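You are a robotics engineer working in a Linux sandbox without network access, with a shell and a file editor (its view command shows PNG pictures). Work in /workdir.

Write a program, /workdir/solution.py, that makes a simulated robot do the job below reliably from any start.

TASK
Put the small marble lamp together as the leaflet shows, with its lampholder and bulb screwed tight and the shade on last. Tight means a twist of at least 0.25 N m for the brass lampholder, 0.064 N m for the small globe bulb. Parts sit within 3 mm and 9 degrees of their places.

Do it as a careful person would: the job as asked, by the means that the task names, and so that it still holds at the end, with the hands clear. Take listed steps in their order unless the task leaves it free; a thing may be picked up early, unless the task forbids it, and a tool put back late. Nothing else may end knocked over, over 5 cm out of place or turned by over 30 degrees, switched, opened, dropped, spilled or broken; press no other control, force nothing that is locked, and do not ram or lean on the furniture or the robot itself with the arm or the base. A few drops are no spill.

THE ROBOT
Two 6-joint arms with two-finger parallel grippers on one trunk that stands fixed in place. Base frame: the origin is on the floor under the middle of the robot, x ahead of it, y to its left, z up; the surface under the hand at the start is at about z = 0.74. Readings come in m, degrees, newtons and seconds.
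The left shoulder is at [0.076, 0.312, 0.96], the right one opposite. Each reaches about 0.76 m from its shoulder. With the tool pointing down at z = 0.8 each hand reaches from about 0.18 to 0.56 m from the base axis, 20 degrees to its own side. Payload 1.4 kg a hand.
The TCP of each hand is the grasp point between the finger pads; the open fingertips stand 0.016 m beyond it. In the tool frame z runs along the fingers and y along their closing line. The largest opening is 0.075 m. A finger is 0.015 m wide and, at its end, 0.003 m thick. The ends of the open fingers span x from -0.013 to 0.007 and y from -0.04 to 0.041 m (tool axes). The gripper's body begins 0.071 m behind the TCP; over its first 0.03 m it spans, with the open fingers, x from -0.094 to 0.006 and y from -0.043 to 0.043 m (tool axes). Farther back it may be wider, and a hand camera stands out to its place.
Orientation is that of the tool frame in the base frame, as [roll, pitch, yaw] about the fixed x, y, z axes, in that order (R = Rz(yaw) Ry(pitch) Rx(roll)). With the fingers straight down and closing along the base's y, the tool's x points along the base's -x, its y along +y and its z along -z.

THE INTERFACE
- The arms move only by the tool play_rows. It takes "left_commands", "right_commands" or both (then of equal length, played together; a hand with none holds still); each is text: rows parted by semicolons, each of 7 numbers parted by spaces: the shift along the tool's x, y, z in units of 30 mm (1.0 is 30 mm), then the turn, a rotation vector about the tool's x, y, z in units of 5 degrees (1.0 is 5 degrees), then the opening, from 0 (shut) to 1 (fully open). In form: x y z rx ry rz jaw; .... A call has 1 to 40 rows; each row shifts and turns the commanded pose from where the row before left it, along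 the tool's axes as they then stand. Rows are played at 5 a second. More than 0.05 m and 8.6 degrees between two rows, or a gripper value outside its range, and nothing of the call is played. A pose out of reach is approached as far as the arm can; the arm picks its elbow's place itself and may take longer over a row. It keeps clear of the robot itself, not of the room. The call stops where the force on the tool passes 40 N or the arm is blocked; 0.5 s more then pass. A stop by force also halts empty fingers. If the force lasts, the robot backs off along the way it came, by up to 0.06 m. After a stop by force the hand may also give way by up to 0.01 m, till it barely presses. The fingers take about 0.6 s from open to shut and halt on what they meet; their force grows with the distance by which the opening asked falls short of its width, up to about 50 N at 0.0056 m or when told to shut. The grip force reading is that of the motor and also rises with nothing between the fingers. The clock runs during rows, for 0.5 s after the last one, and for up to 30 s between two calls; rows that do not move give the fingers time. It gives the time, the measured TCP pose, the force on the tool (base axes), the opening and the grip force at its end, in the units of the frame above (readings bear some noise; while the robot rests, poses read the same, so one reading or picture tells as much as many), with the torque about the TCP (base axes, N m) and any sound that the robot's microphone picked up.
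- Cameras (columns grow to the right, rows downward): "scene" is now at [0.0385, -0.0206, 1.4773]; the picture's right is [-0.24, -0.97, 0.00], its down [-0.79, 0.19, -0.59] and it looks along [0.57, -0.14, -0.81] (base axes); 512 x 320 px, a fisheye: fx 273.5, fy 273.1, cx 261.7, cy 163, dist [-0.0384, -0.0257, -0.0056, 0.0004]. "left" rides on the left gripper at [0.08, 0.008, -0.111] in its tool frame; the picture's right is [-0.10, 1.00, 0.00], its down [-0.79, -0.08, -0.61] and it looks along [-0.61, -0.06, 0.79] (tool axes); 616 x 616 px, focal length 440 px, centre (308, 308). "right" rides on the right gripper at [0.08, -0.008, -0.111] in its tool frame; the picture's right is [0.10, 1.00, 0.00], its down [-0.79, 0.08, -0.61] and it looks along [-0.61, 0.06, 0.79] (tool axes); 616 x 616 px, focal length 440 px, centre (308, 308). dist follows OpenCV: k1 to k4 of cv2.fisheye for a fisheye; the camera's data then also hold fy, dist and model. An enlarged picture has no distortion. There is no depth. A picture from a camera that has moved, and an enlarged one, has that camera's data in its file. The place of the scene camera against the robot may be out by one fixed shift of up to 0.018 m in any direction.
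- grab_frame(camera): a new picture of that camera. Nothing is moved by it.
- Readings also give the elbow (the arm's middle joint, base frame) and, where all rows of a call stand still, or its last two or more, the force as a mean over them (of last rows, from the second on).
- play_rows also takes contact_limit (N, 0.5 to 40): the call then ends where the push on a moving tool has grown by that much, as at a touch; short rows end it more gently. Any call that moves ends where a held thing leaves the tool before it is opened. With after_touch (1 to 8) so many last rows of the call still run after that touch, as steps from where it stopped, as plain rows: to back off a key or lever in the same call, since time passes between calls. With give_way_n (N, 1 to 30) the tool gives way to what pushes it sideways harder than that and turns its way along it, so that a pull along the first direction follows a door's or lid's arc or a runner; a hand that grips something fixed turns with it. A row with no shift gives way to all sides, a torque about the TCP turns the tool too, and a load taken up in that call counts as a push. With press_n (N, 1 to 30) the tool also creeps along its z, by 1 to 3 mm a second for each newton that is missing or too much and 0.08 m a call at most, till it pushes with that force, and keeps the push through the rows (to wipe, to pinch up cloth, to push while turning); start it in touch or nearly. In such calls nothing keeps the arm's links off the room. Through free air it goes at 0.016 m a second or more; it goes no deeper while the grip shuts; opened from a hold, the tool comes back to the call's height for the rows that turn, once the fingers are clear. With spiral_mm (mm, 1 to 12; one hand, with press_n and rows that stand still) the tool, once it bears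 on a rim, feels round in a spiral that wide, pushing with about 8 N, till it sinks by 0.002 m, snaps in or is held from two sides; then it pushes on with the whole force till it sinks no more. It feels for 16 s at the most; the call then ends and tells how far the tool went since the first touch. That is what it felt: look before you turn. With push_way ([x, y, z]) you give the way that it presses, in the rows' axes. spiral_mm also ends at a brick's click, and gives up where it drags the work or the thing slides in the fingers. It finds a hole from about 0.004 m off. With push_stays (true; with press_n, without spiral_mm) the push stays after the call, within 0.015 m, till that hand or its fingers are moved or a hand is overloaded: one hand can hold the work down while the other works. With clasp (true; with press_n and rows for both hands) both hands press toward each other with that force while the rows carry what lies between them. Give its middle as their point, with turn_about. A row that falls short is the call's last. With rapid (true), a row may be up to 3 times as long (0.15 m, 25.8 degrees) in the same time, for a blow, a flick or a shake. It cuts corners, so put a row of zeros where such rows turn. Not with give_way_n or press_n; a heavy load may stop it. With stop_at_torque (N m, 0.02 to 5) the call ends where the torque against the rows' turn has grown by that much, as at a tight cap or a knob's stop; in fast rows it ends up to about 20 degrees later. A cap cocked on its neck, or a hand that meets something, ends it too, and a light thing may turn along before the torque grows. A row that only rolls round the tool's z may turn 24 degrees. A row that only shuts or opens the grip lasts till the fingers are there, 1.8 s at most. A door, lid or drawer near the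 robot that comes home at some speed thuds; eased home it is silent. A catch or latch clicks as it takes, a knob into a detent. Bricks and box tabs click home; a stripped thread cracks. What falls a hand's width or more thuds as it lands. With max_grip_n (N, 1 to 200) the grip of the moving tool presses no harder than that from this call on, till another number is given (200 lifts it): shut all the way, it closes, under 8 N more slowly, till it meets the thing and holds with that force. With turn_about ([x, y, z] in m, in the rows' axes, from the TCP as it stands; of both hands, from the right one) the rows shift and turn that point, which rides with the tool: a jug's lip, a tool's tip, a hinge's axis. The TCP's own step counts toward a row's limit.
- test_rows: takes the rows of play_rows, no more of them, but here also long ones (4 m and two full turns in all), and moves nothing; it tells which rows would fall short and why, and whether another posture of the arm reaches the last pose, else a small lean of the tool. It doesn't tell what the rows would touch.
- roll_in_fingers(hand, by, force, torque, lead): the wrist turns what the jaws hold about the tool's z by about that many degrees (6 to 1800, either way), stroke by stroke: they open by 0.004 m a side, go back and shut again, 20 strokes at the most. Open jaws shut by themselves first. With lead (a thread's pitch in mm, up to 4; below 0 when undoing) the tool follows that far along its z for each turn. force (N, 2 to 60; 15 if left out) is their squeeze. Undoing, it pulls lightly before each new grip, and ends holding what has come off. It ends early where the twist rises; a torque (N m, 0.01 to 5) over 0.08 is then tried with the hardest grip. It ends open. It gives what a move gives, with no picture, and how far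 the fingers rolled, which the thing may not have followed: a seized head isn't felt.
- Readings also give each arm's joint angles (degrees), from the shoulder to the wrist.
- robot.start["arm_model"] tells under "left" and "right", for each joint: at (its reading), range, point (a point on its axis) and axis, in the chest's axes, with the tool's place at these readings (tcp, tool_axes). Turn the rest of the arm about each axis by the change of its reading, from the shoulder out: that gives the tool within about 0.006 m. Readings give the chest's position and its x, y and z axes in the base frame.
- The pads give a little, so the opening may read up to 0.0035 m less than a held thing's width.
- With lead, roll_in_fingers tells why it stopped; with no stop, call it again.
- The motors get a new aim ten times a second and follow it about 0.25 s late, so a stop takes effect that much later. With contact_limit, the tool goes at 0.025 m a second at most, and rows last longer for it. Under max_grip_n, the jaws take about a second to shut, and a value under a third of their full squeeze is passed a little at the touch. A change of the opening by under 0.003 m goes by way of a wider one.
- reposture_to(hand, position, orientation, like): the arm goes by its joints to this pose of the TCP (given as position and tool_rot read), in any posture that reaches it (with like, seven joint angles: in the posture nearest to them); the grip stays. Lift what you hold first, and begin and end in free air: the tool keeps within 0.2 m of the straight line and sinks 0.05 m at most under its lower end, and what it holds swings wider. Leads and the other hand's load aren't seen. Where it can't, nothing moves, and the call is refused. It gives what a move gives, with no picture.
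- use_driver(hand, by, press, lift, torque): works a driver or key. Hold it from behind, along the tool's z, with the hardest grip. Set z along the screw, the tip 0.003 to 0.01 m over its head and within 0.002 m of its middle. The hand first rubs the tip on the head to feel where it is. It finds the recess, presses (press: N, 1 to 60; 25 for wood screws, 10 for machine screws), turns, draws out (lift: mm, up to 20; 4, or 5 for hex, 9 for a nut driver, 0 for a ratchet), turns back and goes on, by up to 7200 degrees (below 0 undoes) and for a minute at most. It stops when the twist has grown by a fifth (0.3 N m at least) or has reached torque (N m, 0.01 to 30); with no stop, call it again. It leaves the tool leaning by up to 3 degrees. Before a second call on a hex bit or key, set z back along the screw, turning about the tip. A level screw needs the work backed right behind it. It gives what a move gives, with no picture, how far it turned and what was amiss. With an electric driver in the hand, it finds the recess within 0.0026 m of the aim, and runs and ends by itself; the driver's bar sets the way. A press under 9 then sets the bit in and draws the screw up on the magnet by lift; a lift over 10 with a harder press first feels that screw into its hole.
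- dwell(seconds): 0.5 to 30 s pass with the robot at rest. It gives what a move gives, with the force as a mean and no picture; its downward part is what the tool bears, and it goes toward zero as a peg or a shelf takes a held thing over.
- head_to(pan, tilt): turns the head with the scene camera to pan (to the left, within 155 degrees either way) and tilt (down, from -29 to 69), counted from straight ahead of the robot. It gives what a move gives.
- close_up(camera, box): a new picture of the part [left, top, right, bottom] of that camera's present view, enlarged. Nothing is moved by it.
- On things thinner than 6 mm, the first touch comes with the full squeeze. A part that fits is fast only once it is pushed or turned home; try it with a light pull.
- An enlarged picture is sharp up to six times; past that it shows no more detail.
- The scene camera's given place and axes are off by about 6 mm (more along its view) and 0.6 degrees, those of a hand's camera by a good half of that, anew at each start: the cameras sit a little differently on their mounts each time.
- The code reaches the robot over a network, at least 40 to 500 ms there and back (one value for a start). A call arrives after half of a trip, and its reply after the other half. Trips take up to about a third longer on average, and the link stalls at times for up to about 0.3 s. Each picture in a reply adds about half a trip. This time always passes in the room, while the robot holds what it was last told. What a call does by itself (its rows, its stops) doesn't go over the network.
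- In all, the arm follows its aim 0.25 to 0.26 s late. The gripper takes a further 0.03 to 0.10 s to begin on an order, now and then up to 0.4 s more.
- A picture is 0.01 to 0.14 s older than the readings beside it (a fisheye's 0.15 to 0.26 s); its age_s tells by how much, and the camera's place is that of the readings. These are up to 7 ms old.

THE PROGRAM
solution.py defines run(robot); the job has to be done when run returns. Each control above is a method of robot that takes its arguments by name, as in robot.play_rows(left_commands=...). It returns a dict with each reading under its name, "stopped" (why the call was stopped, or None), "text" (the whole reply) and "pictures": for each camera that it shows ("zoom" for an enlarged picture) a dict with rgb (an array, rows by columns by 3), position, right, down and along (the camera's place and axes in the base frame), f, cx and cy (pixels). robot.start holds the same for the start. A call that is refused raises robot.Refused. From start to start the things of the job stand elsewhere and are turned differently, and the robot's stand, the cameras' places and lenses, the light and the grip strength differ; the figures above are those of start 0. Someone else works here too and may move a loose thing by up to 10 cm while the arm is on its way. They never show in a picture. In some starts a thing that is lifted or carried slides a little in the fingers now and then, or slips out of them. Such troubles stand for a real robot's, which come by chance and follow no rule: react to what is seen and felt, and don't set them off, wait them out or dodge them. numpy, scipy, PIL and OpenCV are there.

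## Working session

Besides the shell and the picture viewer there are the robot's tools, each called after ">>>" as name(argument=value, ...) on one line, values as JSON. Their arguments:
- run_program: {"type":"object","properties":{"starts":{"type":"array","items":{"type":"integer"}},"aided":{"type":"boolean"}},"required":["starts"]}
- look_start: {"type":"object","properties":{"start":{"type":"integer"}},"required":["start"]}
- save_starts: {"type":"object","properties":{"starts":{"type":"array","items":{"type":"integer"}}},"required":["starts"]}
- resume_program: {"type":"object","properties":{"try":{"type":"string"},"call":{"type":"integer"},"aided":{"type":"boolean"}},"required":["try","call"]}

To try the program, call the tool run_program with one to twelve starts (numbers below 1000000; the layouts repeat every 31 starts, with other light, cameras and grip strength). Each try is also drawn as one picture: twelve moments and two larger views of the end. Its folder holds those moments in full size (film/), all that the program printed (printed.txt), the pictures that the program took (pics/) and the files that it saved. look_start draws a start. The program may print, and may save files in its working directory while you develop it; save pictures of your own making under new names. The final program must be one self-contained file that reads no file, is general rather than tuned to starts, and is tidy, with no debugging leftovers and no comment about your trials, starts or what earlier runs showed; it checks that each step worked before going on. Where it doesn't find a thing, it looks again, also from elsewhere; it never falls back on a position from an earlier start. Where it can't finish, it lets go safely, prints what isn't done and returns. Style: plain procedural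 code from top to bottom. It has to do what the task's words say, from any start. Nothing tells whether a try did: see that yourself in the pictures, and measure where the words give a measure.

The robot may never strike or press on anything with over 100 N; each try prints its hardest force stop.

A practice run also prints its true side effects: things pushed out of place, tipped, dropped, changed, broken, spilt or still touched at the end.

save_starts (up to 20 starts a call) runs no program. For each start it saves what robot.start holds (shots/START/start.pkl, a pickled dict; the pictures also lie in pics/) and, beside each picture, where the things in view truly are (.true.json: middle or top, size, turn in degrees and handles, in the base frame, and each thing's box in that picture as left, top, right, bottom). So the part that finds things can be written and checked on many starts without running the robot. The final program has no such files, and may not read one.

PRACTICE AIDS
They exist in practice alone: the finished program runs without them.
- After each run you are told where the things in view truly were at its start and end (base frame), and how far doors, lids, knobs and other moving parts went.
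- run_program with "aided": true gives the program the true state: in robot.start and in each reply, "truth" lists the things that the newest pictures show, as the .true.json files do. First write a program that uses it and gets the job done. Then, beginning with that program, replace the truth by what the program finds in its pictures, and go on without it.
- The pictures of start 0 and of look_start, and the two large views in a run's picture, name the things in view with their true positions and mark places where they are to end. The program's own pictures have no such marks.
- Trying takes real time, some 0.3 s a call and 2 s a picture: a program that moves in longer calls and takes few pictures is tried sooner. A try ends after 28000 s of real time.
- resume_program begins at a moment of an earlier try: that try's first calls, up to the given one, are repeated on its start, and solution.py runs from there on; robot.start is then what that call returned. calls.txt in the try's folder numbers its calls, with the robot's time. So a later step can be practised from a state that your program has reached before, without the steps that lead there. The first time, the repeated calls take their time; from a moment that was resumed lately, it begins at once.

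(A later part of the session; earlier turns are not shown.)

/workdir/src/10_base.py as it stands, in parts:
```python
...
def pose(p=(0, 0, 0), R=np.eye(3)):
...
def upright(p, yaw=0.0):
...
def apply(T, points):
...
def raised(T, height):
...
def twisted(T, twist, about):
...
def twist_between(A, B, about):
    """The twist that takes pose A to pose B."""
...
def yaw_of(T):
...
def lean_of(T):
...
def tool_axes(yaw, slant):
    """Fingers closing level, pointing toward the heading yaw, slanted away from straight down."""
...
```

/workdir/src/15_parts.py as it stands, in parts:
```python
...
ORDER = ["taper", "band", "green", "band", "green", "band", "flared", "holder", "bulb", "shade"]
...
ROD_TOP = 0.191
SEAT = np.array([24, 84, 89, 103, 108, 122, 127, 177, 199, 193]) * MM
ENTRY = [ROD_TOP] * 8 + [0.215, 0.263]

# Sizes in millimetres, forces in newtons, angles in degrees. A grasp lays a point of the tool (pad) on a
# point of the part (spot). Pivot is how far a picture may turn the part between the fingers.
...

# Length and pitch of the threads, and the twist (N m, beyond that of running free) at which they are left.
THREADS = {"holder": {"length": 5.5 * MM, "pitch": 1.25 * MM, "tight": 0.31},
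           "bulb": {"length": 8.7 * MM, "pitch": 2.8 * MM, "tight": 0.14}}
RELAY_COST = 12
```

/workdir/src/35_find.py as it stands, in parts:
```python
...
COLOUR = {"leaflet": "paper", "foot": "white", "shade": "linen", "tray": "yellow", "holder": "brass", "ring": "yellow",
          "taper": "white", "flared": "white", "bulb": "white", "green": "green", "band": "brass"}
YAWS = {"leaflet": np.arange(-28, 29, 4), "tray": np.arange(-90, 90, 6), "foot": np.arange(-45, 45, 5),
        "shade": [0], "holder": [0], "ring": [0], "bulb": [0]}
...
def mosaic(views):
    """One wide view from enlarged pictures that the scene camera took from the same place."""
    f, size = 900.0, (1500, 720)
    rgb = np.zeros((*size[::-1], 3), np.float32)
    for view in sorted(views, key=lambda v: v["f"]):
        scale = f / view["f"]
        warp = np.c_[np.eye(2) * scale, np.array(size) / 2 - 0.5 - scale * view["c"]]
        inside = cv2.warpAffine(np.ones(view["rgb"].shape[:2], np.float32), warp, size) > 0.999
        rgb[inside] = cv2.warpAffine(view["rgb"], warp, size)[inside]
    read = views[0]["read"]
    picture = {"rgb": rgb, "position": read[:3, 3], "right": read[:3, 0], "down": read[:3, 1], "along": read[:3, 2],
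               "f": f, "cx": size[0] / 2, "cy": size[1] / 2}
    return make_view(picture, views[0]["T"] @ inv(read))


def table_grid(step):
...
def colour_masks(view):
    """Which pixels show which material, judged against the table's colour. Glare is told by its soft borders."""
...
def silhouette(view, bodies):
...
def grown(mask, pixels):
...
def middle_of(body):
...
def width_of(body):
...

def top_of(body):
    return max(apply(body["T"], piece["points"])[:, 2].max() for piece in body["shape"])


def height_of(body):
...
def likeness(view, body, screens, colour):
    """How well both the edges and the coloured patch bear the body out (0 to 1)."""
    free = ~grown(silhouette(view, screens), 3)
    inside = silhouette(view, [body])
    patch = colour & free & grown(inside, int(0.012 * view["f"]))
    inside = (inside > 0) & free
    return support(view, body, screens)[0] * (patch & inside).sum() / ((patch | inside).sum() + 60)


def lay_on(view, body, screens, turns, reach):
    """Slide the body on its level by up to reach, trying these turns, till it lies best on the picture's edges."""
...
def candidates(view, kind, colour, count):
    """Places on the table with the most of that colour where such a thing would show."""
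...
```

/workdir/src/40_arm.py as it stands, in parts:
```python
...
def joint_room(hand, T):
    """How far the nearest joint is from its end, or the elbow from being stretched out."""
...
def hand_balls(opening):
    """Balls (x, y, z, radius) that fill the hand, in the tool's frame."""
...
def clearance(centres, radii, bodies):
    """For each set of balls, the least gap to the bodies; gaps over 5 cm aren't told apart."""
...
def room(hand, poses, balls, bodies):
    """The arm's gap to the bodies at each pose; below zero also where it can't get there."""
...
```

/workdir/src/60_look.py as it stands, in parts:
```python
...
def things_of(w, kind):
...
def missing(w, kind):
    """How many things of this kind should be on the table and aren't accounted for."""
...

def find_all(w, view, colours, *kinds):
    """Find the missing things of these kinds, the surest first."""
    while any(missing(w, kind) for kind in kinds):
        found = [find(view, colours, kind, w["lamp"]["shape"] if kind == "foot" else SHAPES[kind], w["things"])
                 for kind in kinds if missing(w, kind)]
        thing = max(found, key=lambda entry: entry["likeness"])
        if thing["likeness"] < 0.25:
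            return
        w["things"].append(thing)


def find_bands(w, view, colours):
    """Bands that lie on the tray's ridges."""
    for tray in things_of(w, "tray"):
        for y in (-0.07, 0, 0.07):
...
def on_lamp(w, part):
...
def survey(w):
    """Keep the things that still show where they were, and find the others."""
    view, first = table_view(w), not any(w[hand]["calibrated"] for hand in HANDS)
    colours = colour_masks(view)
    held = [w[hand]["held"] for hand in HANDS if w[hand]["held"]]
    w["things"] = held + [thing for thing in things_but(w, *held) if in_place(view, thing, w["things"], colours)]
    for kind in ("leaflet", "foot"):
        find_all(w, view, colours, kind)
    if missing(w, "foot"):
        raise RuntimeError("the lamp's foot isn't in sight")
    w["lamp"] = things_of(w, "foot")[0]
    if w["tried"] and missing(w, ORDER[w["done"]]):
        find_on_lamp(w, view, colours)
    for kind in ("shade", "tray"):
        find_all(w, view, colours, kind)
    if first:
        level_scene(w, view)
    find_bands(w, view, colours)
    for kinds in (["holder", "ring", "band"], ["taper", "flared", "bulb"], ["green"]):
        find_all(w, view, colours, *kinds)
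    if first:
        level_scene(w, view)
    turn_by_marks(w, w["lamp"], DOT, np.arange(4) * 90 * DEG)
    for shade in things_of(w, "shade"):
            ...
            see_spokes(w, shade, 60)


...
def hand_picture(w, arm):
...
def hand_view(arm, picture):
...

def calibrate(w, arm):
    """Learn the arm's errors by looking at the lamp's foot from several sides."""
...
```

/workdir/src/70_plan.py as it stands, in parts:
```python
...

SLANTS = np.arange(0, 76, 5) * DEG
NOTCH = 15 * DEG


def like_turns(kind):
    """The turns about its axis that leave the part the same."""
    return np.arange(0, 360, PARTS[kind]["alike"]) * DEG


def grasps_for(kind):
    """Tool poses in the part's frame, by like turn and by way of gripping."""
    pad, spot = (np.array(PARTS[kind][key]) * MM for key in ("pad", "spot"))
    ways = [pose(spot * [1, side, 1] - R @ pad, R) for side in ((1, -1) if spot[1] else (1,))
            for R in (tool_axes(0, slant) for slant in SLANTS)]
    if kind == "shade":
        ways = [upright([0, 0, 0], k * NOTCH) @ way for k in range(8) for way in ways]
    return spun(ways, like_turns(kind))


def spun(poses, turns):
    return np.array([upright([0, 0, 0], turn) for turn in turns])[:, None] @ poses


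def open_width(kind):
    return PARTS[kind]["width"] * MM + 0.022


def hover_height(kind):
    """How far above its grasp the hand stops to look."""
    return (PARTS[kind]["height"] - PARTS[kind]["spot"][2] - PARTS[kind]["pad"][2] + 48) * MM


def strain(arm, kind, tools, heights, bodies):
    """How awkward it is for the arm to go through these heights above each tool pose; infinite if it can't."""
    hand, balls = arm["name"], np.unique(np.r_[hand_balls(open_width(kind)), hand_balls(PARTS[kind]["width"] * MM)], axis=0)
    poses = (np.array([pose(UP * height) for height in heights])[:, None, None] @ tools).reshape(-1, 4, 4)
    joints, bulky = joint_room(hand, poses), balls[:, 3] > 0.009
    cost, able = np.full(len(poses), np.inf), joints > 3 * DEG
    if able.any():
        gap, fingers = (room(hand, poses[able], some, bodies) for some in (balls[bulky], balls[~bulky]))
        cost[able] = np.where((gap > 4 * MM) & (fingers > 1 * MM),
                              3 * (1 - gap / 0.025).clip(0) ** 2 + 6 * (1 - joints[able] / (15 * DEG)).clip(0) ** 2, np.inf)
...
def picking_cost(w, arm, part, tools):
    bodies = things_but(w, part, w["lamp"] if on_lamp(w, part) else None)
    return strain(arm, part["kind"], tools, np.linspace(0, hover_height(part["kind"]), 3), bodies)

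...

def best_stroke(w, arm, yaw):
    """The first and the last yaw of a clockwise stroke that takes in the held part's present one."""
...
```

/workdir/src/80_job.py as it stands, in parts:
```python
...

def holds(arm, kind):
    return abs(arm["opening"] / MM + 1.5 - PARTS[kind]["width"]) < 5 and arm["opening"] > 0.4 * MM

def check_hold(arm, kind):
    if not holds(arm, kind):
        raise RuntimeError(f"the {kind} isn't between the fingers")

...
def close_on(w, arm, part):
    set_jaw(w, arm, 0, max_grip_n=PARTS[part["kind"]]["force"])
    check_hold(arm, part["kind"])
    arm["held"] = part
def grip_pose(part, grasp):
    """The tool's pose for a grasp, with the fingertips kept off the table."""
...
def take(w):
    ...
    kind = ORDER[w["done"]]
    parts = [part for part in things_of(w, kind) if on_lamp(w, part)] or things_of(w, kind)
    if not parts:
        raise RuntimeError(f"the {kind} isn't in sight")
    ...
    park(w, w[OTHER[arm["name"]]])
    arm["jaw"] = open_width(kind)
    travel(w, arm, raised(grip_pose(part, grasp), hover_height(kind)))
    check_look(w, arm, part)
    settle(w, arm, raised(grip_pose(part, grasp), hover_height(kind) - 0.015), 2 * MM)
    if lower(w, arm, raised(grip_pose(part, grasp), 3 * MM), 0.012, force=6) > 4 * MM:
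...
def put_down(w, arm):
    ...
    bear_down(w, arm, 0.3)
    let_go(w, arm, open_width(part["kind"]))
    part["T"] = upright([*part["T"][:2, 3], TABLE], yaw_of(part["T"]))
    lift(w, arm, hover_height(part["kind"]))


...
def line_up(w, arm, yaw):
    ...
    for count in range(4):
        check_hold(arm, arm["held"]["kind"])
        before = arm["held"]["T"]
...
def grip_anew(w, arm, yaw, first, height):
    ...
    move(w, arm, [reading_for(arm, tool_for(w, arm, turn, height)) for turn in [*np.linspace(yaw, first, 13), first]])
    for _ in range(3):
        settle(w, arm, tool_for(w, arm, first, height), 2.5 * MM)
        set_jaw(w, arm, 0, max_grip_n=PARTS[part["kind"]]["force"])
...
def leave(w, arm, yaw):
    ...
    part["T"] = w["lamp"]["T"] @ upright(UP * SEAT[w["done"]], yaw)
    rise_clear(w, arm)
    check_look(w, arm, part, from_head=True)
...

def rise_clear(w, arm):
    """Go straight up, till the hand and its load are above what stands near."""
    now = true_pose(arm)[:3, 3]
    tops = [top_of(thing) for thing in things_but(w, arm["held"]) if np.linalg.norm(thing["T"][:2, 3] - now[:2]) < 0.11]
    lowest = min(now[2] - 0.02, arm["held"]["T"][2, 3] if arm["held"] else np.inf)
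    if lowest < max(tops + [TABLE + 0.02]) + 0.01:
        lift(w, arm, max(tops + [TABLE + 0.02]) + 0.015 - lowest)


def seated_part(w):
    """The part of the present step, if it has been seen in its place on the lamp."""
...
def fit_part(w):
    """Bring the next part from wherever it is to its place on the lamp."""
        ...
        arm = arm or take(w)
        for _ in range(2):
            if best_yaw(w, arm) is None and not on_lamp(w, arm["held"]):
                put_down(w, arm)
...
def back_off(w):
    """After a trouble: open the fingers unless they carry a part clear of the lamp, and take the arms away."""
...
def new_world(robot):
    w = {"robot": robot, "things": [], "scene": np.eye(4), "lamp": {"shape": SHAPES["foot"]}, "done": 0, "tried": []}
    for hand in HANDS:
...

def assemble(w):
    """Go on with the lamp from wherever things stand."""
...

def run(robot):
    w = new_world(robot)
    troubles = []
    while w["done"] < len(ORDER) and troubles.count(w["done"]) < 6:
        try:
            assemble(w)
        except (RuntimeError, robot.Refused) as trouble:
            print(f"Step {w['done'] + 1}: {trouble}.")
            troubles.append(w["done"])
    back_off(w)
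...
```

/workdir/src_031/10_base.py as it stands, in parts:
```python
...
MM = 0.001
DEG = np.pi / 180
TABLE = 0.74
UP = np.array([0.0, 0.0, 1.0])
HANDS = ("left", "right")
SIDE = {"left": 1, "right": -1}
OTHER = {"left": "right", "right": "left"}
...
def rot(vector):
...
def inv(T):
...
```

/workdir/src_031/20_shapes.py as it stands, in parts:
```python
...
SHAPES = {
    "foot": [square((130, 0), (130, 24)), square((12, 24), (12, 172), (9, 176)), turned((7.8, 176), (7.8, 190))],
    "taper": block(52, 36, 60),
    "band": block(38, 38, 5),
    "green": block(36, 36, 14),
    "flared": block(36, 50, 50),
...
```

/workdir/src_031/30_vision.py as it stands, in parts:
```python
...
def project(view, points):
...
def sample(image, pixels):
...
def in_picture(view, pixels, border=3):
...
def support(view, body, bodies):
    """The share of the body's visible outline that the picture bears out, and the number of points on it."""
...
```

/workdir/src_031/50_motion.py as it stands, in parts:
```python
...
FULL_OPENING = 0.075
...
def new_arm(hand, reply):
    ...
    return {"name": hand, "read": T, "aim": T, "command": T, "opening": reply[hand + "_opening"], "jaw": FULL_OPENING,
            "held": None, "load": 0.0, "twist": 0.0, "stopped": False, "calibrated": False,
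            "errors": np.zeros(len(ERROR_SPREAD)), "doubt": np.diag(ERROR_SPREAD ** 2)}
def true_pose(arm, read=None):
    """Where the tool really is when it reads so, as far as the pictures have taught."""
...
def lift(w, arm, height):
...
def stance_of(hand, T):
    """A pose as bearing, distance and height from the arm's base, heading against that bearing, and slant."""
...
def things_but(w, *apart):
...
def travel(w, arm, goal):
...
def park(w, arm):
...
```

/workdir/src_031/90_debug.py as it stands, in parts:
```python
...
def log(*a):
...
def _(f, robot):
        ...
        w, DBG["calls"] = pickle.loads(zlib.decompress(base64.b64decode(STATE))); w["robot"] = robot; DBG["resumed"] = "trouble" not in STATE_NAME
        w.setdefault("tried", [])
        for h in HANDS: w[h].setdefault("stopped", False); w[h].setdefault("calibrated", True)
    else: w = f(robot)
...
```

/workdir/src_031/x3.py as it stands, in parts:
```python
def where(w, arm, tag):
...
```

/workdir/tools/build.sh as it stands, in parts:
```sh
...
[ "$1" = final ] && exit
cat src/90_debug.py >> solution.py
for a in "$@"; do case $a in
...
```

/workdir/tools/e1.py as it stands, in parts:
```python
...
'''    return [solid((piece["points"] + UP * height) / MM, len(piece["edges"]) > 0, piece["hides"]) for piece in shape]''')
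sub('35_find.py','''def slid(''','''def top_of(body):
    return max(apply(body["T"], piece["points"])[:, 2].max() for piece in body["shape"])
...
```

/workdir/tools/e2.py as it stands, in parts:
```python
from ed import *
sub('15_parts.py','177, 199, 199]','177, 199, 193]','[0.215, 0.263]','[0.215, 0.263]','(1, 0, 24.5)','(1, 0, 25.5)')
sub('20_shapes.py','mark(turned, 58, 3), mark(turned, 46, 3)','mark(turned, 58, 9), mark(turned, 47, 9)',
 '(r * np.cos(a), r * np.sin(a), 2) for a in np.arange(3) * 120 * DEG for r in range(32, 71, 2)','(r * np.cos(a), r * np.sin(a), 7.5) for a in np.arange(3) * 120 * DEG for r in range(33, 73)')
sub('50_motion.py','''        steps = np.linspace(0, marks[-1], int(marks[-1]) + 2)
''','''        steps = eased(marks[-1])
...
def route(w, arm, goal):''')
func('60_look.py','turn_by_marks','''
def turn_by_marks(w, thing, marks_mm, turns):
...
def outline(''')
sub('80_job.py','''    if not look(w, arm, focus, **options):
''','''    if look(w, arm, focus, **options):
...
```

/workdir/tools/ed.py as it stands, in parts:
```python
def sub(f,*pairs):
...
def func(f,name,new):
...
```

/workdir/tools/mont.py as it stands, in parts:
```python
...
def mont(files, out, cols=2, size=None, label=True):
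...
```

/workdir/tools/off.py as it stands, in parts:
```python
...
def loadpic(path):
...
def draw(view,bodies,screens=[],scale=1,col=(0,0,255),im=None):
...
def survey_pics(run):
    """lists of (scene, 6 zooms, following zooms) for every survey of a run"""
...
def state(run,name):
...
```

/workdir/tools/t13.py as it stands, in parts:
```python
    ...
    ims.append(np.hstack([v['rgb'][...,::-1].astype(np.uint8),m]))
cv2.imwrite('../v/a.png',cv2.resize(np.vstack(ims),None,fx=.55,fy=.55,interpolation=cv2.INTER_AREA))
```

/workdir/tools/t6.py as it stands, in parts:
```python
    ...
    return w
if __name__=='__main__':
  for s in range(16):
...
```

View /workdir/v/a.png

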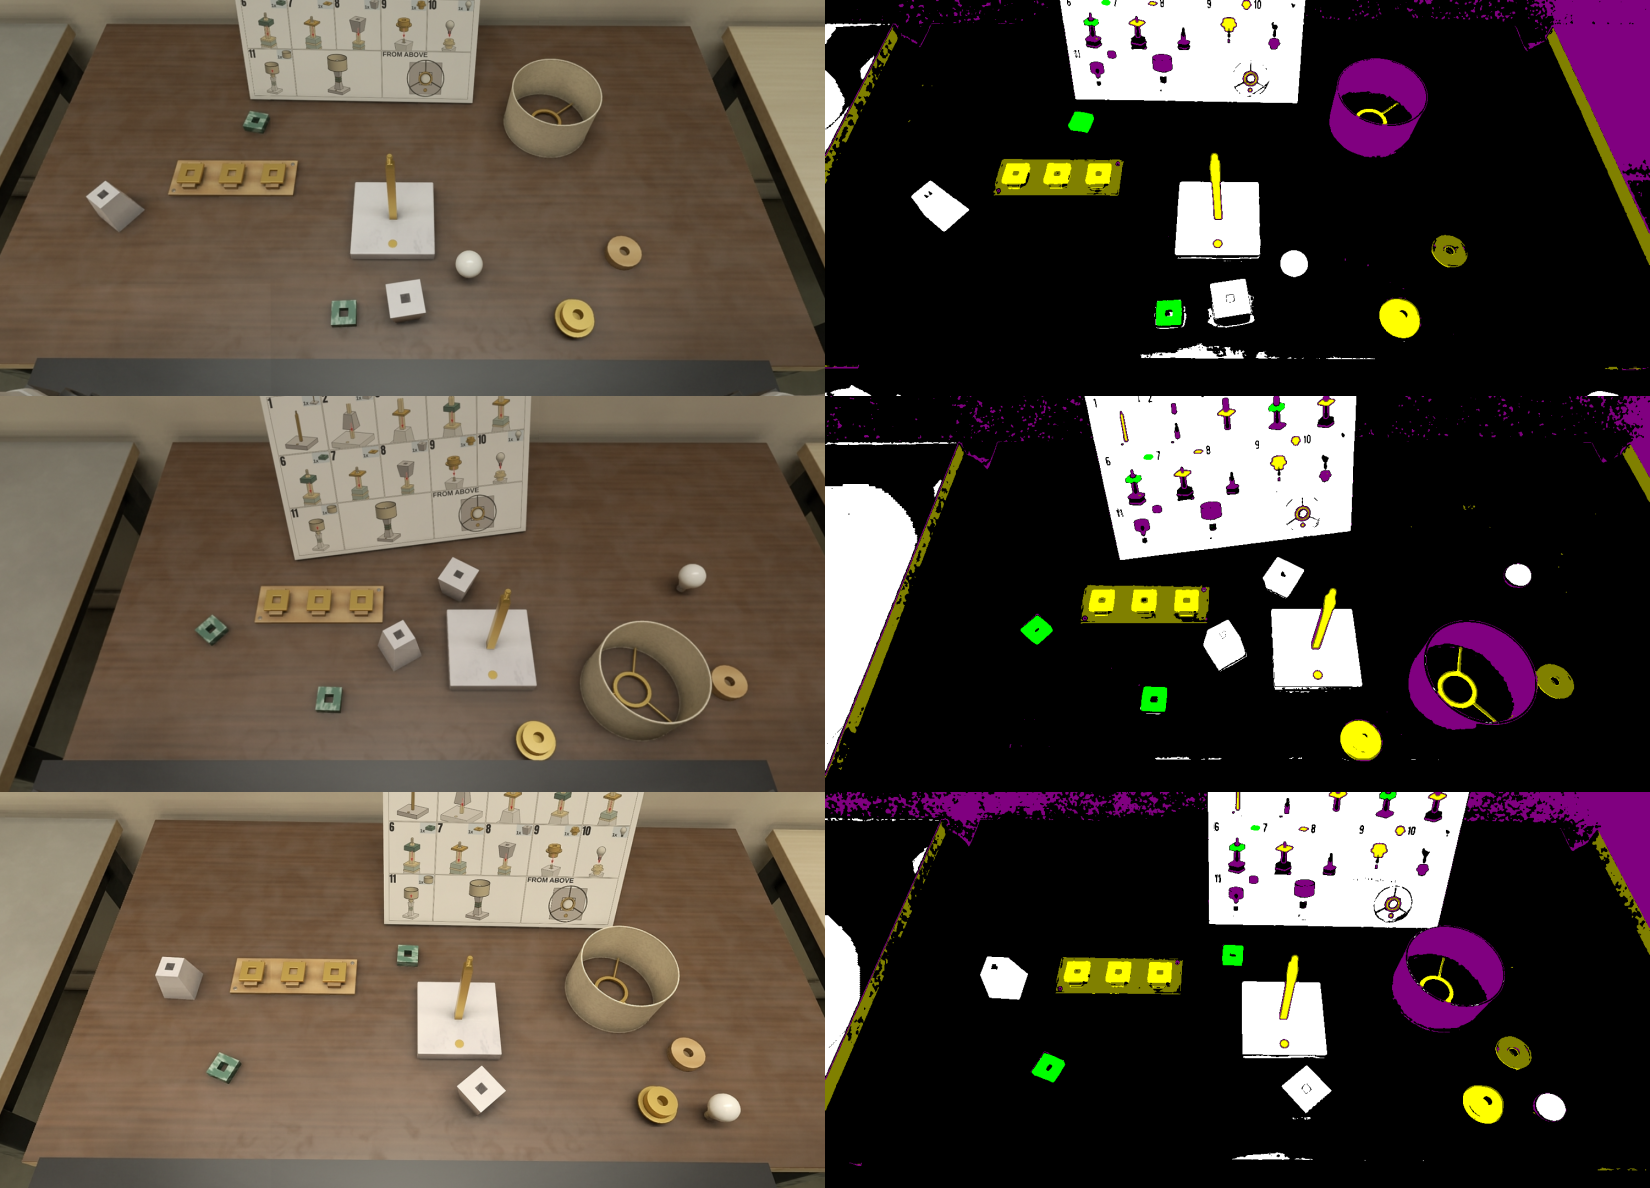

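```bash
cd /workdir/tools; cat > e.py <<'E'
from ed import *
s=open('../src/15_parts.py').read()
a=s.index('# Sizes in millimetres'); b=s.index('# Length and pitch')
s=s[:a]+'''# The turn that leaves a part the same and how far it tends to pivot between the fingers (degrees);
# its weight and the force to grip it with (newtons).
PARTS = {kind: dict(zip(("alike", "pivot", "weight", "force"), row)) for kind, row in {
    "taper": (90, 3.0, 2.8, 50),
    "band": (90, 0.8, 0.5, 30),
    "green": (90, 2.0, 0.4, 30),
    "flared": (90, 3.0, 2.2, 50),
    "holder": (15, 3.0, 1.5, 35),
    "bulb": (15, 0.3, 0.2, 20),
    "shade": (120, 3.0, 0.6, 25),
}.items()}

# How to hold a part that rests at a certain tilt (millimetres, degrees). The hand stops to look at the hover
# height, then lays a point of the tool (pad) on a point of the part (spot), at one of the slants against the part.
TIP, PAD = (6, 0, 16), (-2, 0, 7)
HOLDS = [dict(zip(("kind", "tilt", "width", "hover", "pad", "spot", "slants"), row)) for row in [
    ("taper", 0, 40, 45, TIP, (0, 0, 46), (0, 75)),
    ("taper", 97.6, 45, 65, PAD, (0, 0, 35), (-150, 150)),
    ("band", 0, 38, 40, TIP, (-2, 0, -3.5), (0, 75)),
    ("green", 0, 36, 40, (0, 0, 12), (2, 0, 10), (0, 75)),
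    ("green", 90, 36, 50, (0, 0, 11), (0, 0, 7), (-150, 150)),
    ("flared", 0, 50, 45, PAD, (2, 0, 48), (0, 75)),
    ("flared", 82, 47, 65, PAD, (0, 0, 32), (-150, 150)),
    ("flared", 180, 45, 65, PAD, (0, 0, 24), (80, 280)),
    ("holder", 0, 42, 42, (-1, 0, 11), (1.5, 0, 33.5), (0, 75)),
    ("holder", 56.7, 42, 60, (-1, 0, 11), (0, 0, 33.5), (-40, 75)),
    ("holder", 112, 56, 65, PAD, (0, 0, 20.5), (80, 280)),
    ("holder", 180, 56, 60, PAD, (0, 0, 20.5), (80, 280)),
    ("bulb", 0, 40, 52, (-1, 0, 5), (0, 0, 44), (0, 75)),
    ("bulb", 71.4, 40, 52, (-1, 0, 5), (0, 0, 44), (-130, 130)),
    ("shade", 0, 3, 52, (-10, 0, -10), (0, 74, 98), (0, 75)),
]]

'''+s[b:]
open('../src/15_parts.py','w').write(s)

sub('35_find.py','''YAWS = {"leaflet": np.arange(-28, 29, 4), "tray": np.arange(-90, 90, 6), "foot": np.arange(-45, 45, 5),''',
'''YAWS = {"leaflet": range(-28, 29, 4), "tray": range(-90, 90, 6), "foot": range(-45, 45, 5),''',
'''def top_of(body):
    return max(apply(body["T"], piece["points"])[:, 2].max() for piece in body["shape"])
''','''def levels_of(body):
    return np.concatenate([apply(body["T"], piece["points"])[:, 2] for piece in body["shape"]])


def resting(shape, tilt):
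    """The pose in which the shape rests on the origin at this tilt (degrees)."""
    body = {"shape": shape, "T": pose(R=rot([0, tilt * DEG, 0]))}
    return pose([-middle_of(body)[0], 0, -levels_of(body).min()]) @ body["T"] if tilt else body["T"]
''',
'grown(inside, int(0.012 * view["f"]))','grown(inside, 11)')
func('35_find.py','find','''
def find(view, colours, kind, shape, known, tilt):
    """The best match, with its likeness, for a thing of this kind at this tilt that the known things don't explain."""
    arms = [dict(body, T=view["T"] @ body["T"]) for body in view["arms"]]
    colour = colours[COLOUR[kind]] & ~grown(silhouette(view, known + arms), 3)
    _, patches, sizes, _ = cv2.connectedComponentsWithStats(colour.astype(np.uint8))
    largest = 10 * (width_of({"shape": shape}) * view["f"] / height_of(view)) ** 2
    colour &= (sizes[:, cv2.CC_STAT_AREA] < largest)[patches]
    yaws = np.array(range(0, 360, 10) if tilt % 180 else YAWS.get(kind, range(-45, 45, 9))) * DEG
    best = {"likeness": 0}
    for place in candidates(view, kind, colour, 3 if tilt else 6):
        thing = {"kind": kind, "shape": shape}
        for reach in (0.12, 0.03) if kind in ("leaflet", "tray", "shade", "foot") else (0.03,):
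            thing["T"] = pose(place) @ resting(shape, tilt)
            lay_on(view, thing, known, yaws, reach)
            place = thing["T"][:3, 3]
        thing["likeness"] = likeness(view, thing, known, colour)
        best = max(best, thing, key=lambda entry: entry["likeness"])
    return best
''')
func('60_look.py','find_all','''
def find_all(w, view, colours, *kinds):
    """Find the missing things of these kinds, the surest first. Once the work has begun, parts may have fallen over."""
    while any(missing(w, kind) for kind in kinds):
        rests = [(kind, 0) for kind in kinds]
        if w["done"] or w["tried"]:
            rests += [(hold["kind"], hold["tilt"]) for hold in HOLDS if hold["kind"] in kinds and hold["tilt"]]
        found = [find(view, colours, kind, w["lamp"]["shape"] if kind == "foot" else SHAPES[kind], w["things"], tilt)
                 for kind, tilt in rests if missing(w, kind)]
        thing = max(found, key=lambda entry: entry["likeness"])
        if thing["likeness"] < 0.25:
            return
        w["things"].append(thing)
''')
sub('60_look.py','''def calibrate(w, arm):''','''def search(w, kind):
    """Look over the table with the hands' cameras, for a part that the head doesn't see."""
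    for hand, (x, y, heading) in product(HANDS, ((0.25, 0.22, -95), (0.5, 0.22, -70), (0.36, 0.25, 70))):
        arm, goal = w[hand], pose([x, y * SIDE[hand], 0.97], tool_axes(heading * DEG * SIDE[hand], 0))
        if missing(w, kind) and room(hand, [goal], hand_balls(FULL_OPENING), w["things"])[0] > 0.02:
            park(w, w[OTHER[hand]])
            arm["jaw"] = FULL_OPENING
            travel(w, arm, goal)
            view = hand_view(arm, hand_picture(w, arm))
            find_all(w, view, colour_masks(view), kind)


def calibrate(w, arm):''',
'''    if missing(w, "foot"):
''','''    if missing(w, "foot"):
        if first:
            w["robot"].head_to(pan=25 * (-1) ** len(w["troubles"]), tilt=55)
            w["things"] = []
''')

s=open('../src/70_plan.py').read()
s=s[:s.index('SLANTS =')]+'''NOTCH = 15 * DEG
RELAY_COST = 12


def like_turns(kind):
    """The turns about its axis that leave the part the same."""
    return np.arange(0, 360, PARTS[kind]["alike"]) * DEG


def spun(poses, turns):
    return np.array([upright([0, 0, 0], turn) for turn in turns])[:, None] @ poses


def hold_for(kind, T):
    return min((hold for hold in HOLDS if hold["kind"] == kind), key=lambda hold: abs(hold["tilt"] * DEG - lean_of(T)))


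def grasps_for(hold):
    """Tool poses in the part's frame, by like turn and by way of gripping."""
    pad, spot, (least, most) = np.array(hold["pad"]) * MM, np.array(hold["spot"]) * MM, hold["slants"]
    ways = [pose(spot * [1, side, 1] - R @ pad, R) for side in ((1, -1) if spot[1] else (1,))
            for R in (tool_axes(0, slant * DEG) for slant in range(least, most + 1, 5))]
    if hold["kind"] == "shade":
        ways = [upright([0, 0, 0], k * NOTCH) @ way for k in range(8) for way in ways]
    return spun(ways, like_turns(hold["kind"]))


def open_width(hold):
    return min(hold["width"] * MM + 0.022, FULL_OPENING)


def strain(arm, hold, tools, heights, bodies):
    """How awkward it is for the arm to go through these heights above each tool pose; infinite if it can't."""
    hand, balls = arm["name"], np.unique(np.r_[hand_balls(open_width(hold)), hand_balls(hold["width"] * MM)], axis=0)
    poses = (np.array([pose(UP * height) for height in heights])[:, None, None] @ tools).reshape(-1, 4, 4)
    joints, bulky = joint_room(hand, poses), balls[:, 3] > 0.009
    cost, able = np.full(len(poses), np.inf), (joints > 3 * DEG) & (np.abs(poses[:, 2, 1]) < 0.2) & (poses[:, 2, 2] < -0.1)
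    if able.any():
        gap, fingers = (room(hand, poses[able], some, bodies) for some in (balls[bulky], balls[~bulky]))
        cost[able] = np.where((gap > 4 * MM) & (fingers > 1 * MM),
                              3 * (1 - gap / 0.025).clip(0) ** 2 + 6 * (1 - joints[able] / (15 * DEG)).clip(0) ** 2, np.inf)
    return cost.reshape(len(heights), *tools.shape[:2]).max(0)


def picking_cost(w, arm, part, hold, tools):
    bodies = things_but(w, part, w["lamp"] if on_lamp(w, part) else None)
    return strain(arm, hold, tools, np.linspace(0, hold["hover"] * MM, 3), bodies)


def drop_of(step, grasps):
    """How far above its seat the part must be let go, for the rod not to meet the palm."""
    tip = ((ROD_TOP - SEAT[step]) * UP - grasps[..., :3, 3]) * grasps[..., :3, 2]
    return ((tip.sum(-1) + 0.056) / np.minimum(grasps[..., 2, 2], -0.01)).clip(0)


def placing_cost(w, arm, part, hold, grasps):
    step = w["done"]
    seat, bodies = raised(w["lamp"]["T"], SEAT[step]), things_but(w, part, w["lamp"])
    tools = seat @ grasps
    cost = strain(arm, hold, tools, np.linspace(0, ENTRY[step] - SEAT[step] + 0.025, 4), bodies)
    if part["kind"] in THREADS:
        cost += strain(arm, hold, seat @ upright([0, 0, 0], -2 * NOTCH) @ grasps, [0], bodies)
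    drop, slant = drop_of(step, grasps) / MM, np.arctan2(-tools[..., 2, 0], -tools[..., 2, 2]) / DEG
    hidden_from_head = tools[..., 1, 1] ** 2
    cost += drop / 8 + ((slant - 40) / 35) ** 2 + 1.5 * hidden_from_head
    return np.where((drop > 15) | (slant < -12) | (slant > 78), np.inf, cost)


def best_grasp(w, part, T):
    """The cheapest way to take the part from this pose: cost, arm and grasp.

    A grasp with which the part can't go on the lamp costs more, as it must be put down and taken anew.
    """
    hold, choices = hold_for(part["kind"], T), []
    grasps = grasps_for(hold)
    tools, relay = T @ grasps, RELAY_COST + 8 * (grasps[0, :, 2, 2] + 0.85) ** 2
    for arm in (w[hand] for hand in HANDS):
        cost = picking_cost(w, arm, part, hold, tools) + np.minimum(placing_cost(w, arm, part, hold, grasps).min(0), relay)
        for hand, tool in w["tried"]:
            cost += 1.5 * (hand == arm["name"]) * (np.abs(tools - tool).max((2, 3)) < 0.2)
        choices.append((cost.min(), arm, grasps[np.unravel_index(cost.argmin(), cost.shape)]))
    return min(choices, key=lambda entry: entry[0])


def best_yaw(w, arm):
    """How to turn the held part on the lamp; None if the arm can't put it there as it is held."""
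    turns = like_turns(arm["held"]["kind"])
    cost = placing_cost(w, arm, arm["held"], arm["hold"], spun([inv(arm["grip"])], turns))[:, 0]
    return turns[cost.argmin()] if cost.min() < RELAY_COST + 2 else None


def best_spot(w, arm):
    """A free place on the table for the held part, and a way to rest there, from which it is easy to take on."""
    part, choices = arm["held"], []
    places = table_grid(0.04)[3:11, 7:-6].reshape(-1, 3)
    gaps = clearance(places[:, None] + UP * [[0.01], [0.06]], np.full(2, 0.75 * width_of(part)), things_but(w, part))
    for tilt in (hold["tilt"] for hold in HOLDS if hold["kind"] == part["kind"] and hold["tilt"] <= arm["hold"]["tilt"]):
        spots = np.array([[upright(place, yaw) for yaw in np.arange(24) * NOTCH] for place in places])
        spots = spots @ resting(part["shape"], tilt)
        cost = picking_cost(w, arm, part, arm["hold"], spots @ inv(arm["grip"]))
        cost += np.where(gaps > 0.015, 2 - 40 * gaps, np.inf)[:, None]
        for i, j in np.random.default_rng(0).permutation(np.argwhere(cost < cost.min() + 1.5))[:40]:
            choices.append((cost[i, j] + best_grasp(w, part, spots[i, j])[0] + abs(places[i, 1]), spots[i, j]))
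    if not choices:
        raise RuntimeError(f"there is no free place for the {part['kind']}")
    return min(choices, key=lambda entry: entry[0])[1]


'''+s[s.index('def best_stroke'):].replace('strain(arm, part["kind"],','strain(arm, arm["hold"],')
open('../src/70_plan.py','w').write(s)
sub('15_parts.py','RELAY_COST = 12\n','')
sub('50_motion.py','"held": None,','"held": None, "hold": None,')

s=open('../src/80_job.py').read()
s=s.replace('check_hold(arm, arm["held"]["kind"])','check_hold(arm)').replace('(arm, part["kind"])','(arm)').replace('(arm, kind)','(arm)')
s=s.replace('open_width(part["kind"])','open_width(arm["hold"])')
open('../src/80_job.py','w').write(s)
sub('80_job.py','PARTS[kind]["width"]','arm["hold"]["width"]',
'''f"the {kind} isn't between''','''f"the {arm['hold']['kind']} isn't between''',
'''    parts = [part for part in things_of(w, kind) if on_lamp(w, part)] or things_of(w, kind)
''','''    if not things_of(w, kind):
        search(w, kind)
    parts = [part for part in things_of(w, kind) if on_lamp(w, part)] or things_of(w, kind)
''',
'''    arm["jaw"] = open_width(kind)
    travel(w, arm, raised(grip_pose(part, grasp), hover_height(kind)))
''','''    arm["hold"] = hold_for(kind, part["T"])
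    arm["jaw"], hover = open_width(arm["hold"]), arm["hold"]["hover"] * MM
    travel(w, arm, raised(grip_pose(part, grasp), hover))
''','hover_height(kind) - 0.015','hover - 0.015',
'''    part["T"] = upright([*part["T"][:2, 3], TABLE], yaw_of(part["T"]))
    lift(w, arm, hover_height(part["kind"]))
''','''    part["T"] = twisted(spot, twist_between(spot, part["T"], spot[:3, 3]) * [1, 1, 0, 0, 0, 1], spot[:3, 3])
    lift(w, arm, arm["hold"]["hover"] * MM)
''',
'''        for _ in range(2):
            if best_yaw''','''        for _ in range(3):
            if best_yaw''',
'"done": 0, "tried": []}','"done": 0, "tried": [],\n         "troubles": []}')
func('80_job.py','rise_clear','''
def rise_clear(w, arm):
    """Go straight up, till the hand and its load are above what stands near."""
    now = true_pose(arm)[:3, 3]
    near = [thing for thing in things_but(w, arm["held"]) if np.linalg.norm(thing["T"][:2, 3] - now[:2]) < 0.11]
    top = max([levels_of(thing).max() for thing in near if thing["kind"] != "leaflet"] + [TABLE + 0.02])
    lowest = min(now[2] - 0.02, levels_of(arm["held"]).min() if arm["held"] else np.inf)
    if lowest < top + 0.01:
        lift(w, arm, top + 0.015 - lowest)
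''')
func('80_job.py','assemble','''
def empty_hands(w):
    for arm in (w[hand] for hand in HANDS if w[hand]["held"]):
        put_down(w, arm)
        park(w, arm)


def assemble(w):
    """Go on with the lamp from wherever things stand. A held part that gives trouble again is taken anew."""
    back_off(w)
    survey(w)
    if w["troubles"].count(w["done"]) > 1:
        empty_hands(w)
    for hand in HANDS[::-1]:
        if not w[hand]["calibrated"]:
            park(w, w[OTHER[hand]])
            calibrate(w, w[hand])
    while w["done"] < len(ORDER):
        fit_part(w)


def attempt(w, work):
    try:
        work(w)
    except (RuntimeError, w["robot"].Refused) as trouble:
        print(f"After {w['done']} of {len(ORDER)} parts: {trouble}.")
        w["troubles"].append(w["done"])
''')
func('80_job.py','run','''
def run(robot):
    w = new_world(robot)
    while w["done"] < len(ORDER) and w["troubles"].count(w["done"]) < 8:
        attempt(w, assemble)
    for work in (back_off, empty_hands, back_off):
        attempt(w, work)
    print("The lamp is put together." if w["done"] == len(ORDER) else f"Not fitted: {', '.join(ORDER[w['done']:])}.")
''')
sub('90_debug.py','w.setdefault("tried", [])','w.setdefault("troubles", [])','w[h].setdefault("stopped", False);','w[h]["hold"] = w[h].get("hold") or hold_for(ORDER[w["done"]], np.eye(4));')
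E
python3 e.py; ./build.sh; cat > t14.py <<'E'
exec(open('off.py').read())
import time
def replay(run,k,w=None):
    fs=survey_pics(run)[k]; it=iter(fs+[fs[-1]]*3)
    class R:
        def close_up(s,**k): return {'pictures':{'zoom':loadpic(next(it))}}
        def grab_frame(s,**k): return {'pictures':{'scene':loadpic(next(it))}}
    if w is None:
        w=state(run,'*_0'); w.update(things=[],scene=np.eye(4),tried=[],lamp={'shape':SHAPES['foot']})
        for h in HANDS: w[h].update(calibrated=False,read=pose([0.17,0.56*SIDE[h],0.98],tool_axes(50*DEG*SIDE[h],20*DEG)))
    w['robot']=R(); w['troubles']=[]
    global table_view
    TV=globals().setdefault('TV0',table_view)
    def table_view(w): w['tv']=TV(w); return w['tv']
    t=time.time();survey(w)
    print(run,f'{time.time()-t:.0f}s',len(w['things']),' '.join(f"{t['kind'][:3]}{t.get('likeness',0):.2f}" for t in w['things'] if t['kind']!='band'))
    return w
if __name__=='__main__' and len(sys.argv)>1:
    for d in sorted(glob.glob(f'../runs/{sys.argv[1]}_start*')): replay(os.path.basename(d),0)
E
python3 t14.py 031; ls ../runs/031_start0/state*
```

```text
031_start0 7s 14 lea0.75 foo0.72 sha0.84 tra0.42 hol0.84 rin0.63 tap0.81 fla0.64 bul0.54 gre0.75 gre0.74
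031_start1 7s 14 lea0.72 foo0.75 sha0.75 tra0.52 hol0.90 rin0.65 tap0.86 bul0.85 fla0.62 gre0.73 gre0.66
031_start10 7s 14 lea0.81 foo0.77 sha0.86 tra0.46 hol0.90 rin0.58 bul0.92 tap0.81 fla0.63 gre0.76 gre0.71
031_start11 7s 13 lea0.86 foo0.56 sha0.62 tra0.39 hol0.83 rin0.67 fla0.63 tap0.62 gre0.73 gre0.66
031_start12 7s 14 lea0.83 foo0.54 sha0.54 tra0.45 hol0.85 rin0.68 fla0.67 tap0.66 bul0.63 gre0.70 gre0.69
031_start14 6s 14 lea0.64 foo0.68 sha0.61 tra0.46 hol0.85 rin0.71 tap0.83 fla0.71 bul0.59 gre0.75 gre0.71
031_start2 7s 14 lea0.65 foo0.70 sha0.63 tra0.45 hol0.90 rin0.51 tap0.82 bul0.70 fla0.63 gre0.72 gre0.63
031_start3 6s 14 lea0.55 foo0.51 sha0.53 tra0.52 hol0.78 rin0.66 tap0.91 fla0.71 bul0.56 gre0.81 gre0.76
031_start5 6s 14 lea0.69 foo0.71 sha0.66 tra0.48 hol0.87 rin0.69 tap0.86 fla0.56 bul0.56 gre0.76 gre0.70
031_start6 7s 14 lea0.67 foo0.66 sha0.65 tra0.40 hol0.86 rin0.67 bul0.68 tap0.62 fla0.56 gre0.70 gre0.65
031_start7 7s 14 lea0.82 foo0.45 sha0.72 tra0.35 hol0.90 rin0.67 tap0.75 bul0.67 fla0.60 gre0.74 gre0.67
031_start8 6s 14 lea0.87 foo0.56 sha0.61 tra0.36 hol0.90 rin0.68 tap0.70 bul0.60 fla0.53 gre0.69 gre0.69
../runs/031_start0/state_31_0.pkl
../runs/031_start0/state_43_trouble.pkl
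../runs/031_start0/state_56_0.pkl
../runs/031_start0/state_56_trouble.pkl
../runs/031_start0/state_65_0.pkl
../runs/031_start0/state_65_trouble.pkl
../runs/031_start0/state_74_0.pkl
../runs/031_start0/state_74_trouble.pkl
../runs/031_start0/state_83_0.pkl
../runs/031_start0/state_83_trouble.pkl
../runs/031_start0/state_92_0.pkl
../runs/031_start0/state_92_trouble.pkl
```

```bash
cd /workdir/tools; cat > t15.py <<'E'
exec(open('t14.py').read())
w=replay('031_start11',0); a=draw(w['tv'],w['things'])
w=replay('031_start0',1,state('031_start0','56_trouble')); b=draw(w['tv'],w['things'])
cv2.imwrite('../v/a.png',cv2.resize(np.vstack([a,b]),None,fx=.8,fy=.8,interpolation=cv2.INTER_AREA))
p=things_of(w,'taper')[0]; print(p['T']); t=time.time(); c,arm,g=best_grasp(w,p,p['T']); print(c,arm['name'],stance_of(arm['name'],p['T']@g),time.time()-t)
E
python3 t15.py
```

```text
031_start11 7s 13 lea0.86 foo0.56 sha0.62 tra0.39 hol0.83 rin0.67 fla0.63 tap0.62 gre0.73 gre0.66
031_start0 2s 14 foo0.74 sha0.84 tra0.41 hol0.85 rin0.63 fla0.63 bul0.54 gre0.75 gre0.74 lea0.86 tap0.68
[[ 0.1075 -0.5821 -0.806   0.6524]
 [-0.077  -0.8131  0.577  -0.0034]
 [-0.9912 -0.     -0.1323  0.7658]
 [ 0.      0.      0.      1.    ]]
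12.420332216707639 left [-0.4635  0.6248  0.7644 -0.1577  0.8308] 0.05187869071960449
```

View /workdir/v/a.png

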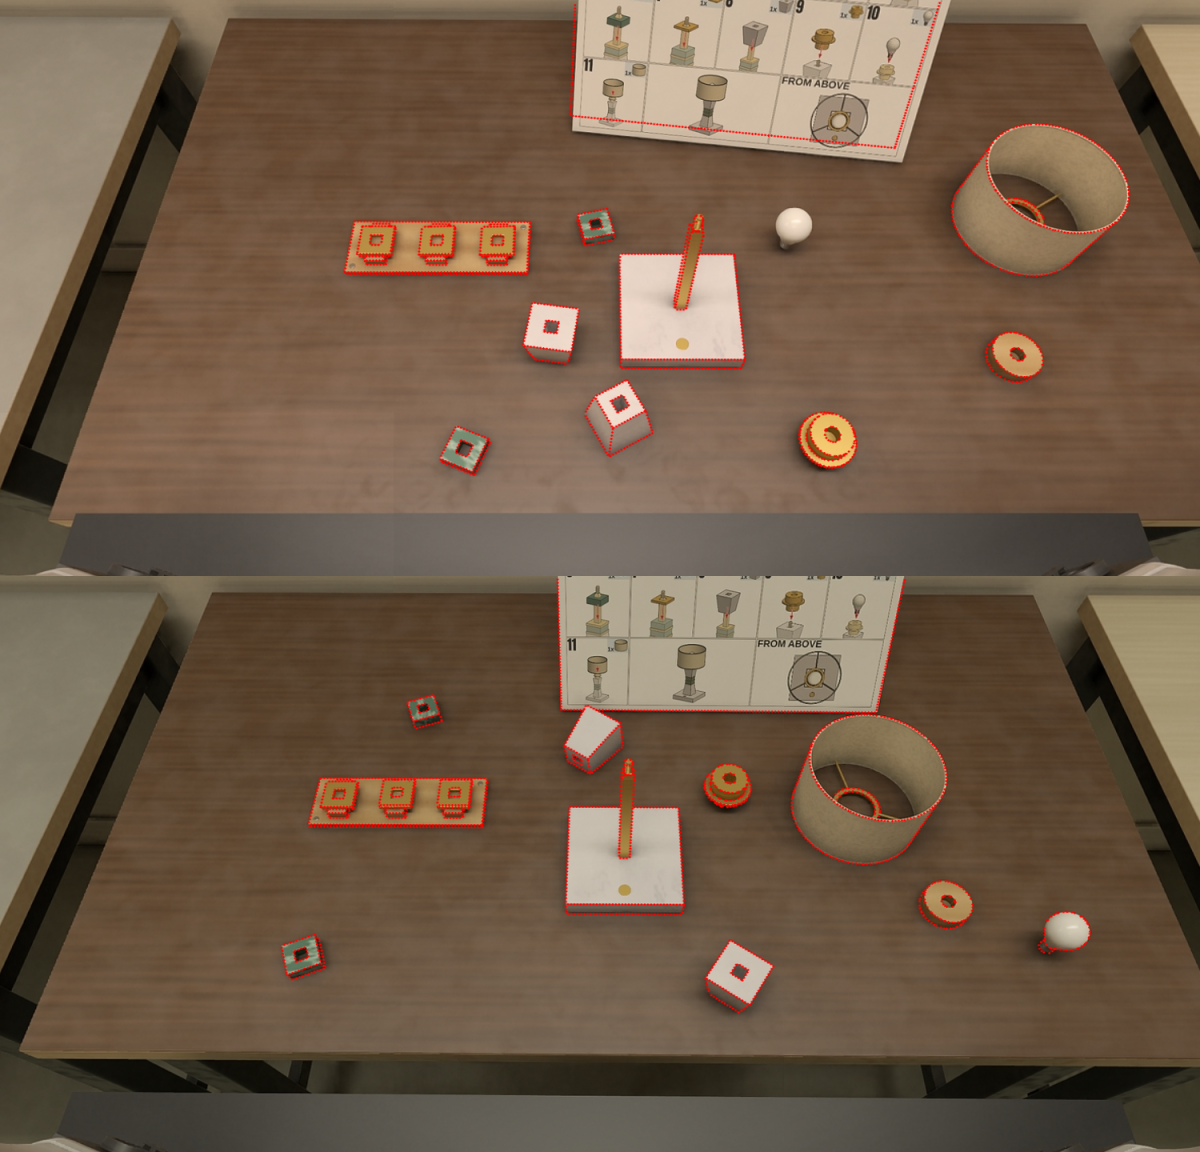

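```bash
cd /workdir/tools; cat > t15.py <<'E'
exec(open('t14.py').read())
w=replay('031_start11',0); v=w['tv']; c=colour_masks(v)
C=candidates
def candidates(view,kind,colour,n):
    p=C(view,kind,colour,n); print(np.array(p)); cv2.imwrite('../v/a.png',colour[::2,::2].astype(np.uint8)*255); return p
print(find(v,c,'bulb',SHAPES['bulb'],w['things'],0)['likeness'])
pixels = project(v, table_grid(0.01)[8:45, 20:-20])
table = np.median(sample(v["rgb"], pixels)[in_picture(v, pixels)], axis=0); print(table)
for r in range(262,300,5):
    h=np.log((v['rgb'][r,988:996].mean(0)+4)/(table+4)); print(v['rgb'][r,992],h[0]-h[1],h[1]-h[2])
E
python3 t15.py
```

```text
031_start11 8s 13 lea0.86 foo0.56 sha0.62 tra0.39 hol0.83 rin0.67 fla0.63 tap0.62 gre0.73 gre0.66
[[ 0.49  -0.22   0.74 ]
 [ 0.722  0.596  0.74 ]
 [ 0.63  -0.012  0.74 ]
 [ 0.626 -0.044  0.74 ]
 [ 0.622 -0.076  0.74 ]
 [ 0.618 -0.108  0.74 ]]
0.5844740840276083
[122.8899  95.2427  73.9075]
[235.7031 215.7031 194.75  ] -0.15879095 -0.14330703
[245.1016 224.1875 202.1875] -0.15958625 -0.1384232
[245.875  225.8125 203.125 ] -0.16053003 -0.13930047
[253.8984 239.8125 220.5   ] -0.1840496 -0.15524608
[245.3125 223.332  201.332 ] -0.15469068 -0.14113516
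[232.5938 212.4688 190.582 ] -0.1556145 -0.13774025
[220.1172 200.0898 178.9609] -0.15371788 -0.12857515
[195.1172 175.8477 152.9961] -0.1423792 -0.104732096
```

```bash
cd /workdir/tools; cat > t15.py <<'E'
exec(open('t14.py').read())
Lk=likeness; ims=[]
def likeness(view,body,screens,colour):
    o=Lk(view,body,screens,colour)
    if body['kind']=='bulb' and np.linalg.norm(body['T'][:2,3]-[.49,-.22])<.08:
        print(o,support(view,body,screens),body['T'][:3,3]); ims.append(draw(view,[body],screens,4)[880:1400,3700:4220])
    return o
w=replay('031_start11',0); v=w['tv']; c=colour_masks(v)
find(v,c,'bulb',SHAPES['bulb'],w['things'],0)
mont(ims,'../v/a.png',4,400)
E
python3 t15.py; grep -A15 survey ../runs/031_start11/log.txt | head -16 | cut -c1-170
```

```text
031_start11 8s 13 lea0.86 foo0.56 sha0.62 tra0.39 hol0.83 rin0.67 fla0.63 tap0.62 gre0.73 gre0.66
0.5844740840276083 (0.7777777910232544, 36) [ 0.492  -0.2217  0.74  ]
[12] survey cpu 7.2 [ 4.3 -0.2 -5.9 -0.2  1.   0. ]
[12]    leaflet [ 761.2 -184.3  740. ] yaw -7.3 lean 0.0 0.86 
[12]    foot [401.6 -90.  740. ] yaw -0.2 lean 0.0 0.57 
[12]    shade [ 527.3 -504.8  740. ] yaw 59.4 lean 0.0 0.62  TRUE [0.531, -0.497, 0.785] yaw 91.0 tilt 0 z [0.74, 0.83] diff [-3.7 -7.8  0. ]
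[12]    tray [488.1 186.7 740. ] yaw -0.0 lean 0.0 0.38 
[12]    band [487.5 116.3 755. ] yaw 1.0 lean 0.0 0.00  TRUE [0.49, 0.125, 0.757] yaw -90.0 tilt 0 z [0.755, 0.76] diff [-2.5 -8.7  0.5]
[12]    band [487.5 186.4 755. ] yaw 1.2 lean 0.0 0.00  TRUE [0.49, 0.195, 0.757] yaw -90.0 tilt 0 z [0.755, 0.76] diff [-2.5 -8.6  0.5]
[12]    band [487.4 256.6 755. ] yaw 0.1 lean 0.0 0.00  TRUE [0.49, 0.265, 0.757] yaw -90.0 tilt 0 z [0.755, 0.76] diff [-2.6 -8.4  0.5]
[12]    holder [ 251.5 -229.7  740. ] yaw -0.2 lean 0.0 0.77  TRUE [0.255, -0.219, 0.759] yaw -101.0 tilt 0 z [0.74, 0.778] diff [ -3.5 -10.7   0. ]
[12]    ring [ 347.  -449.5  740. ] yaw -0.2 lean 0.0 0.68 
[12]    flared [361.9  48.2 740. ] yaw -8.2 lean 0.0 0.64  TRUE [0.364, 0.058, 0.765] yaw -8.0 tilt 0 z [0.74, 0.79] diff [-2.1 -9.8 -0. ]
[12]    taper [275.  -21.5 740. ] yaw 28.7 lean 0.0 0.62  TRUE [0.278, -0.011, 0.77] yaw -151.0 tilt 0 z [0.74, 0.8] diff [ -3.  -10.5  -0. ]
[12]    bulb [ 492.8 -221.6  740. ] yaw -0.1 lean 0.0 0.54  TRUE [0.496, -0.212, 0.772] yaw -25.0 tilt 0 z [0.74, 0.804] diff [-3.2 -9.6 -0. ]
[12]    green [244.1 133.6 740. ] yaw -21.3 lean 0.0 0.71  TRUE [0.247, 0.143, 0.747] yaw 159.0 tilt 0 z [0.74, 0.754] diff [-2.9 -9.4 -0. ]
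[12]    green [514.4   2.7 740. ] yaw 13.5 lean 0.0 0.67  TRUE [0.517, 0.012, 0.747] yaw -166.0 tilt 0 z [0.74, 0.754] diff [-2.6 -9.3 -0. ]
[14]      r t35 n41 true [251.3 -94.5 930.9] yaw 1.7 lag [-0.4 -0.4  0.9  0.1 -0.2  0.1] F [-0.3 -0.1  0.5] T [ 0.02 -0.06  0.02] Tz -0.03 o 70.0 g 0.1 
```

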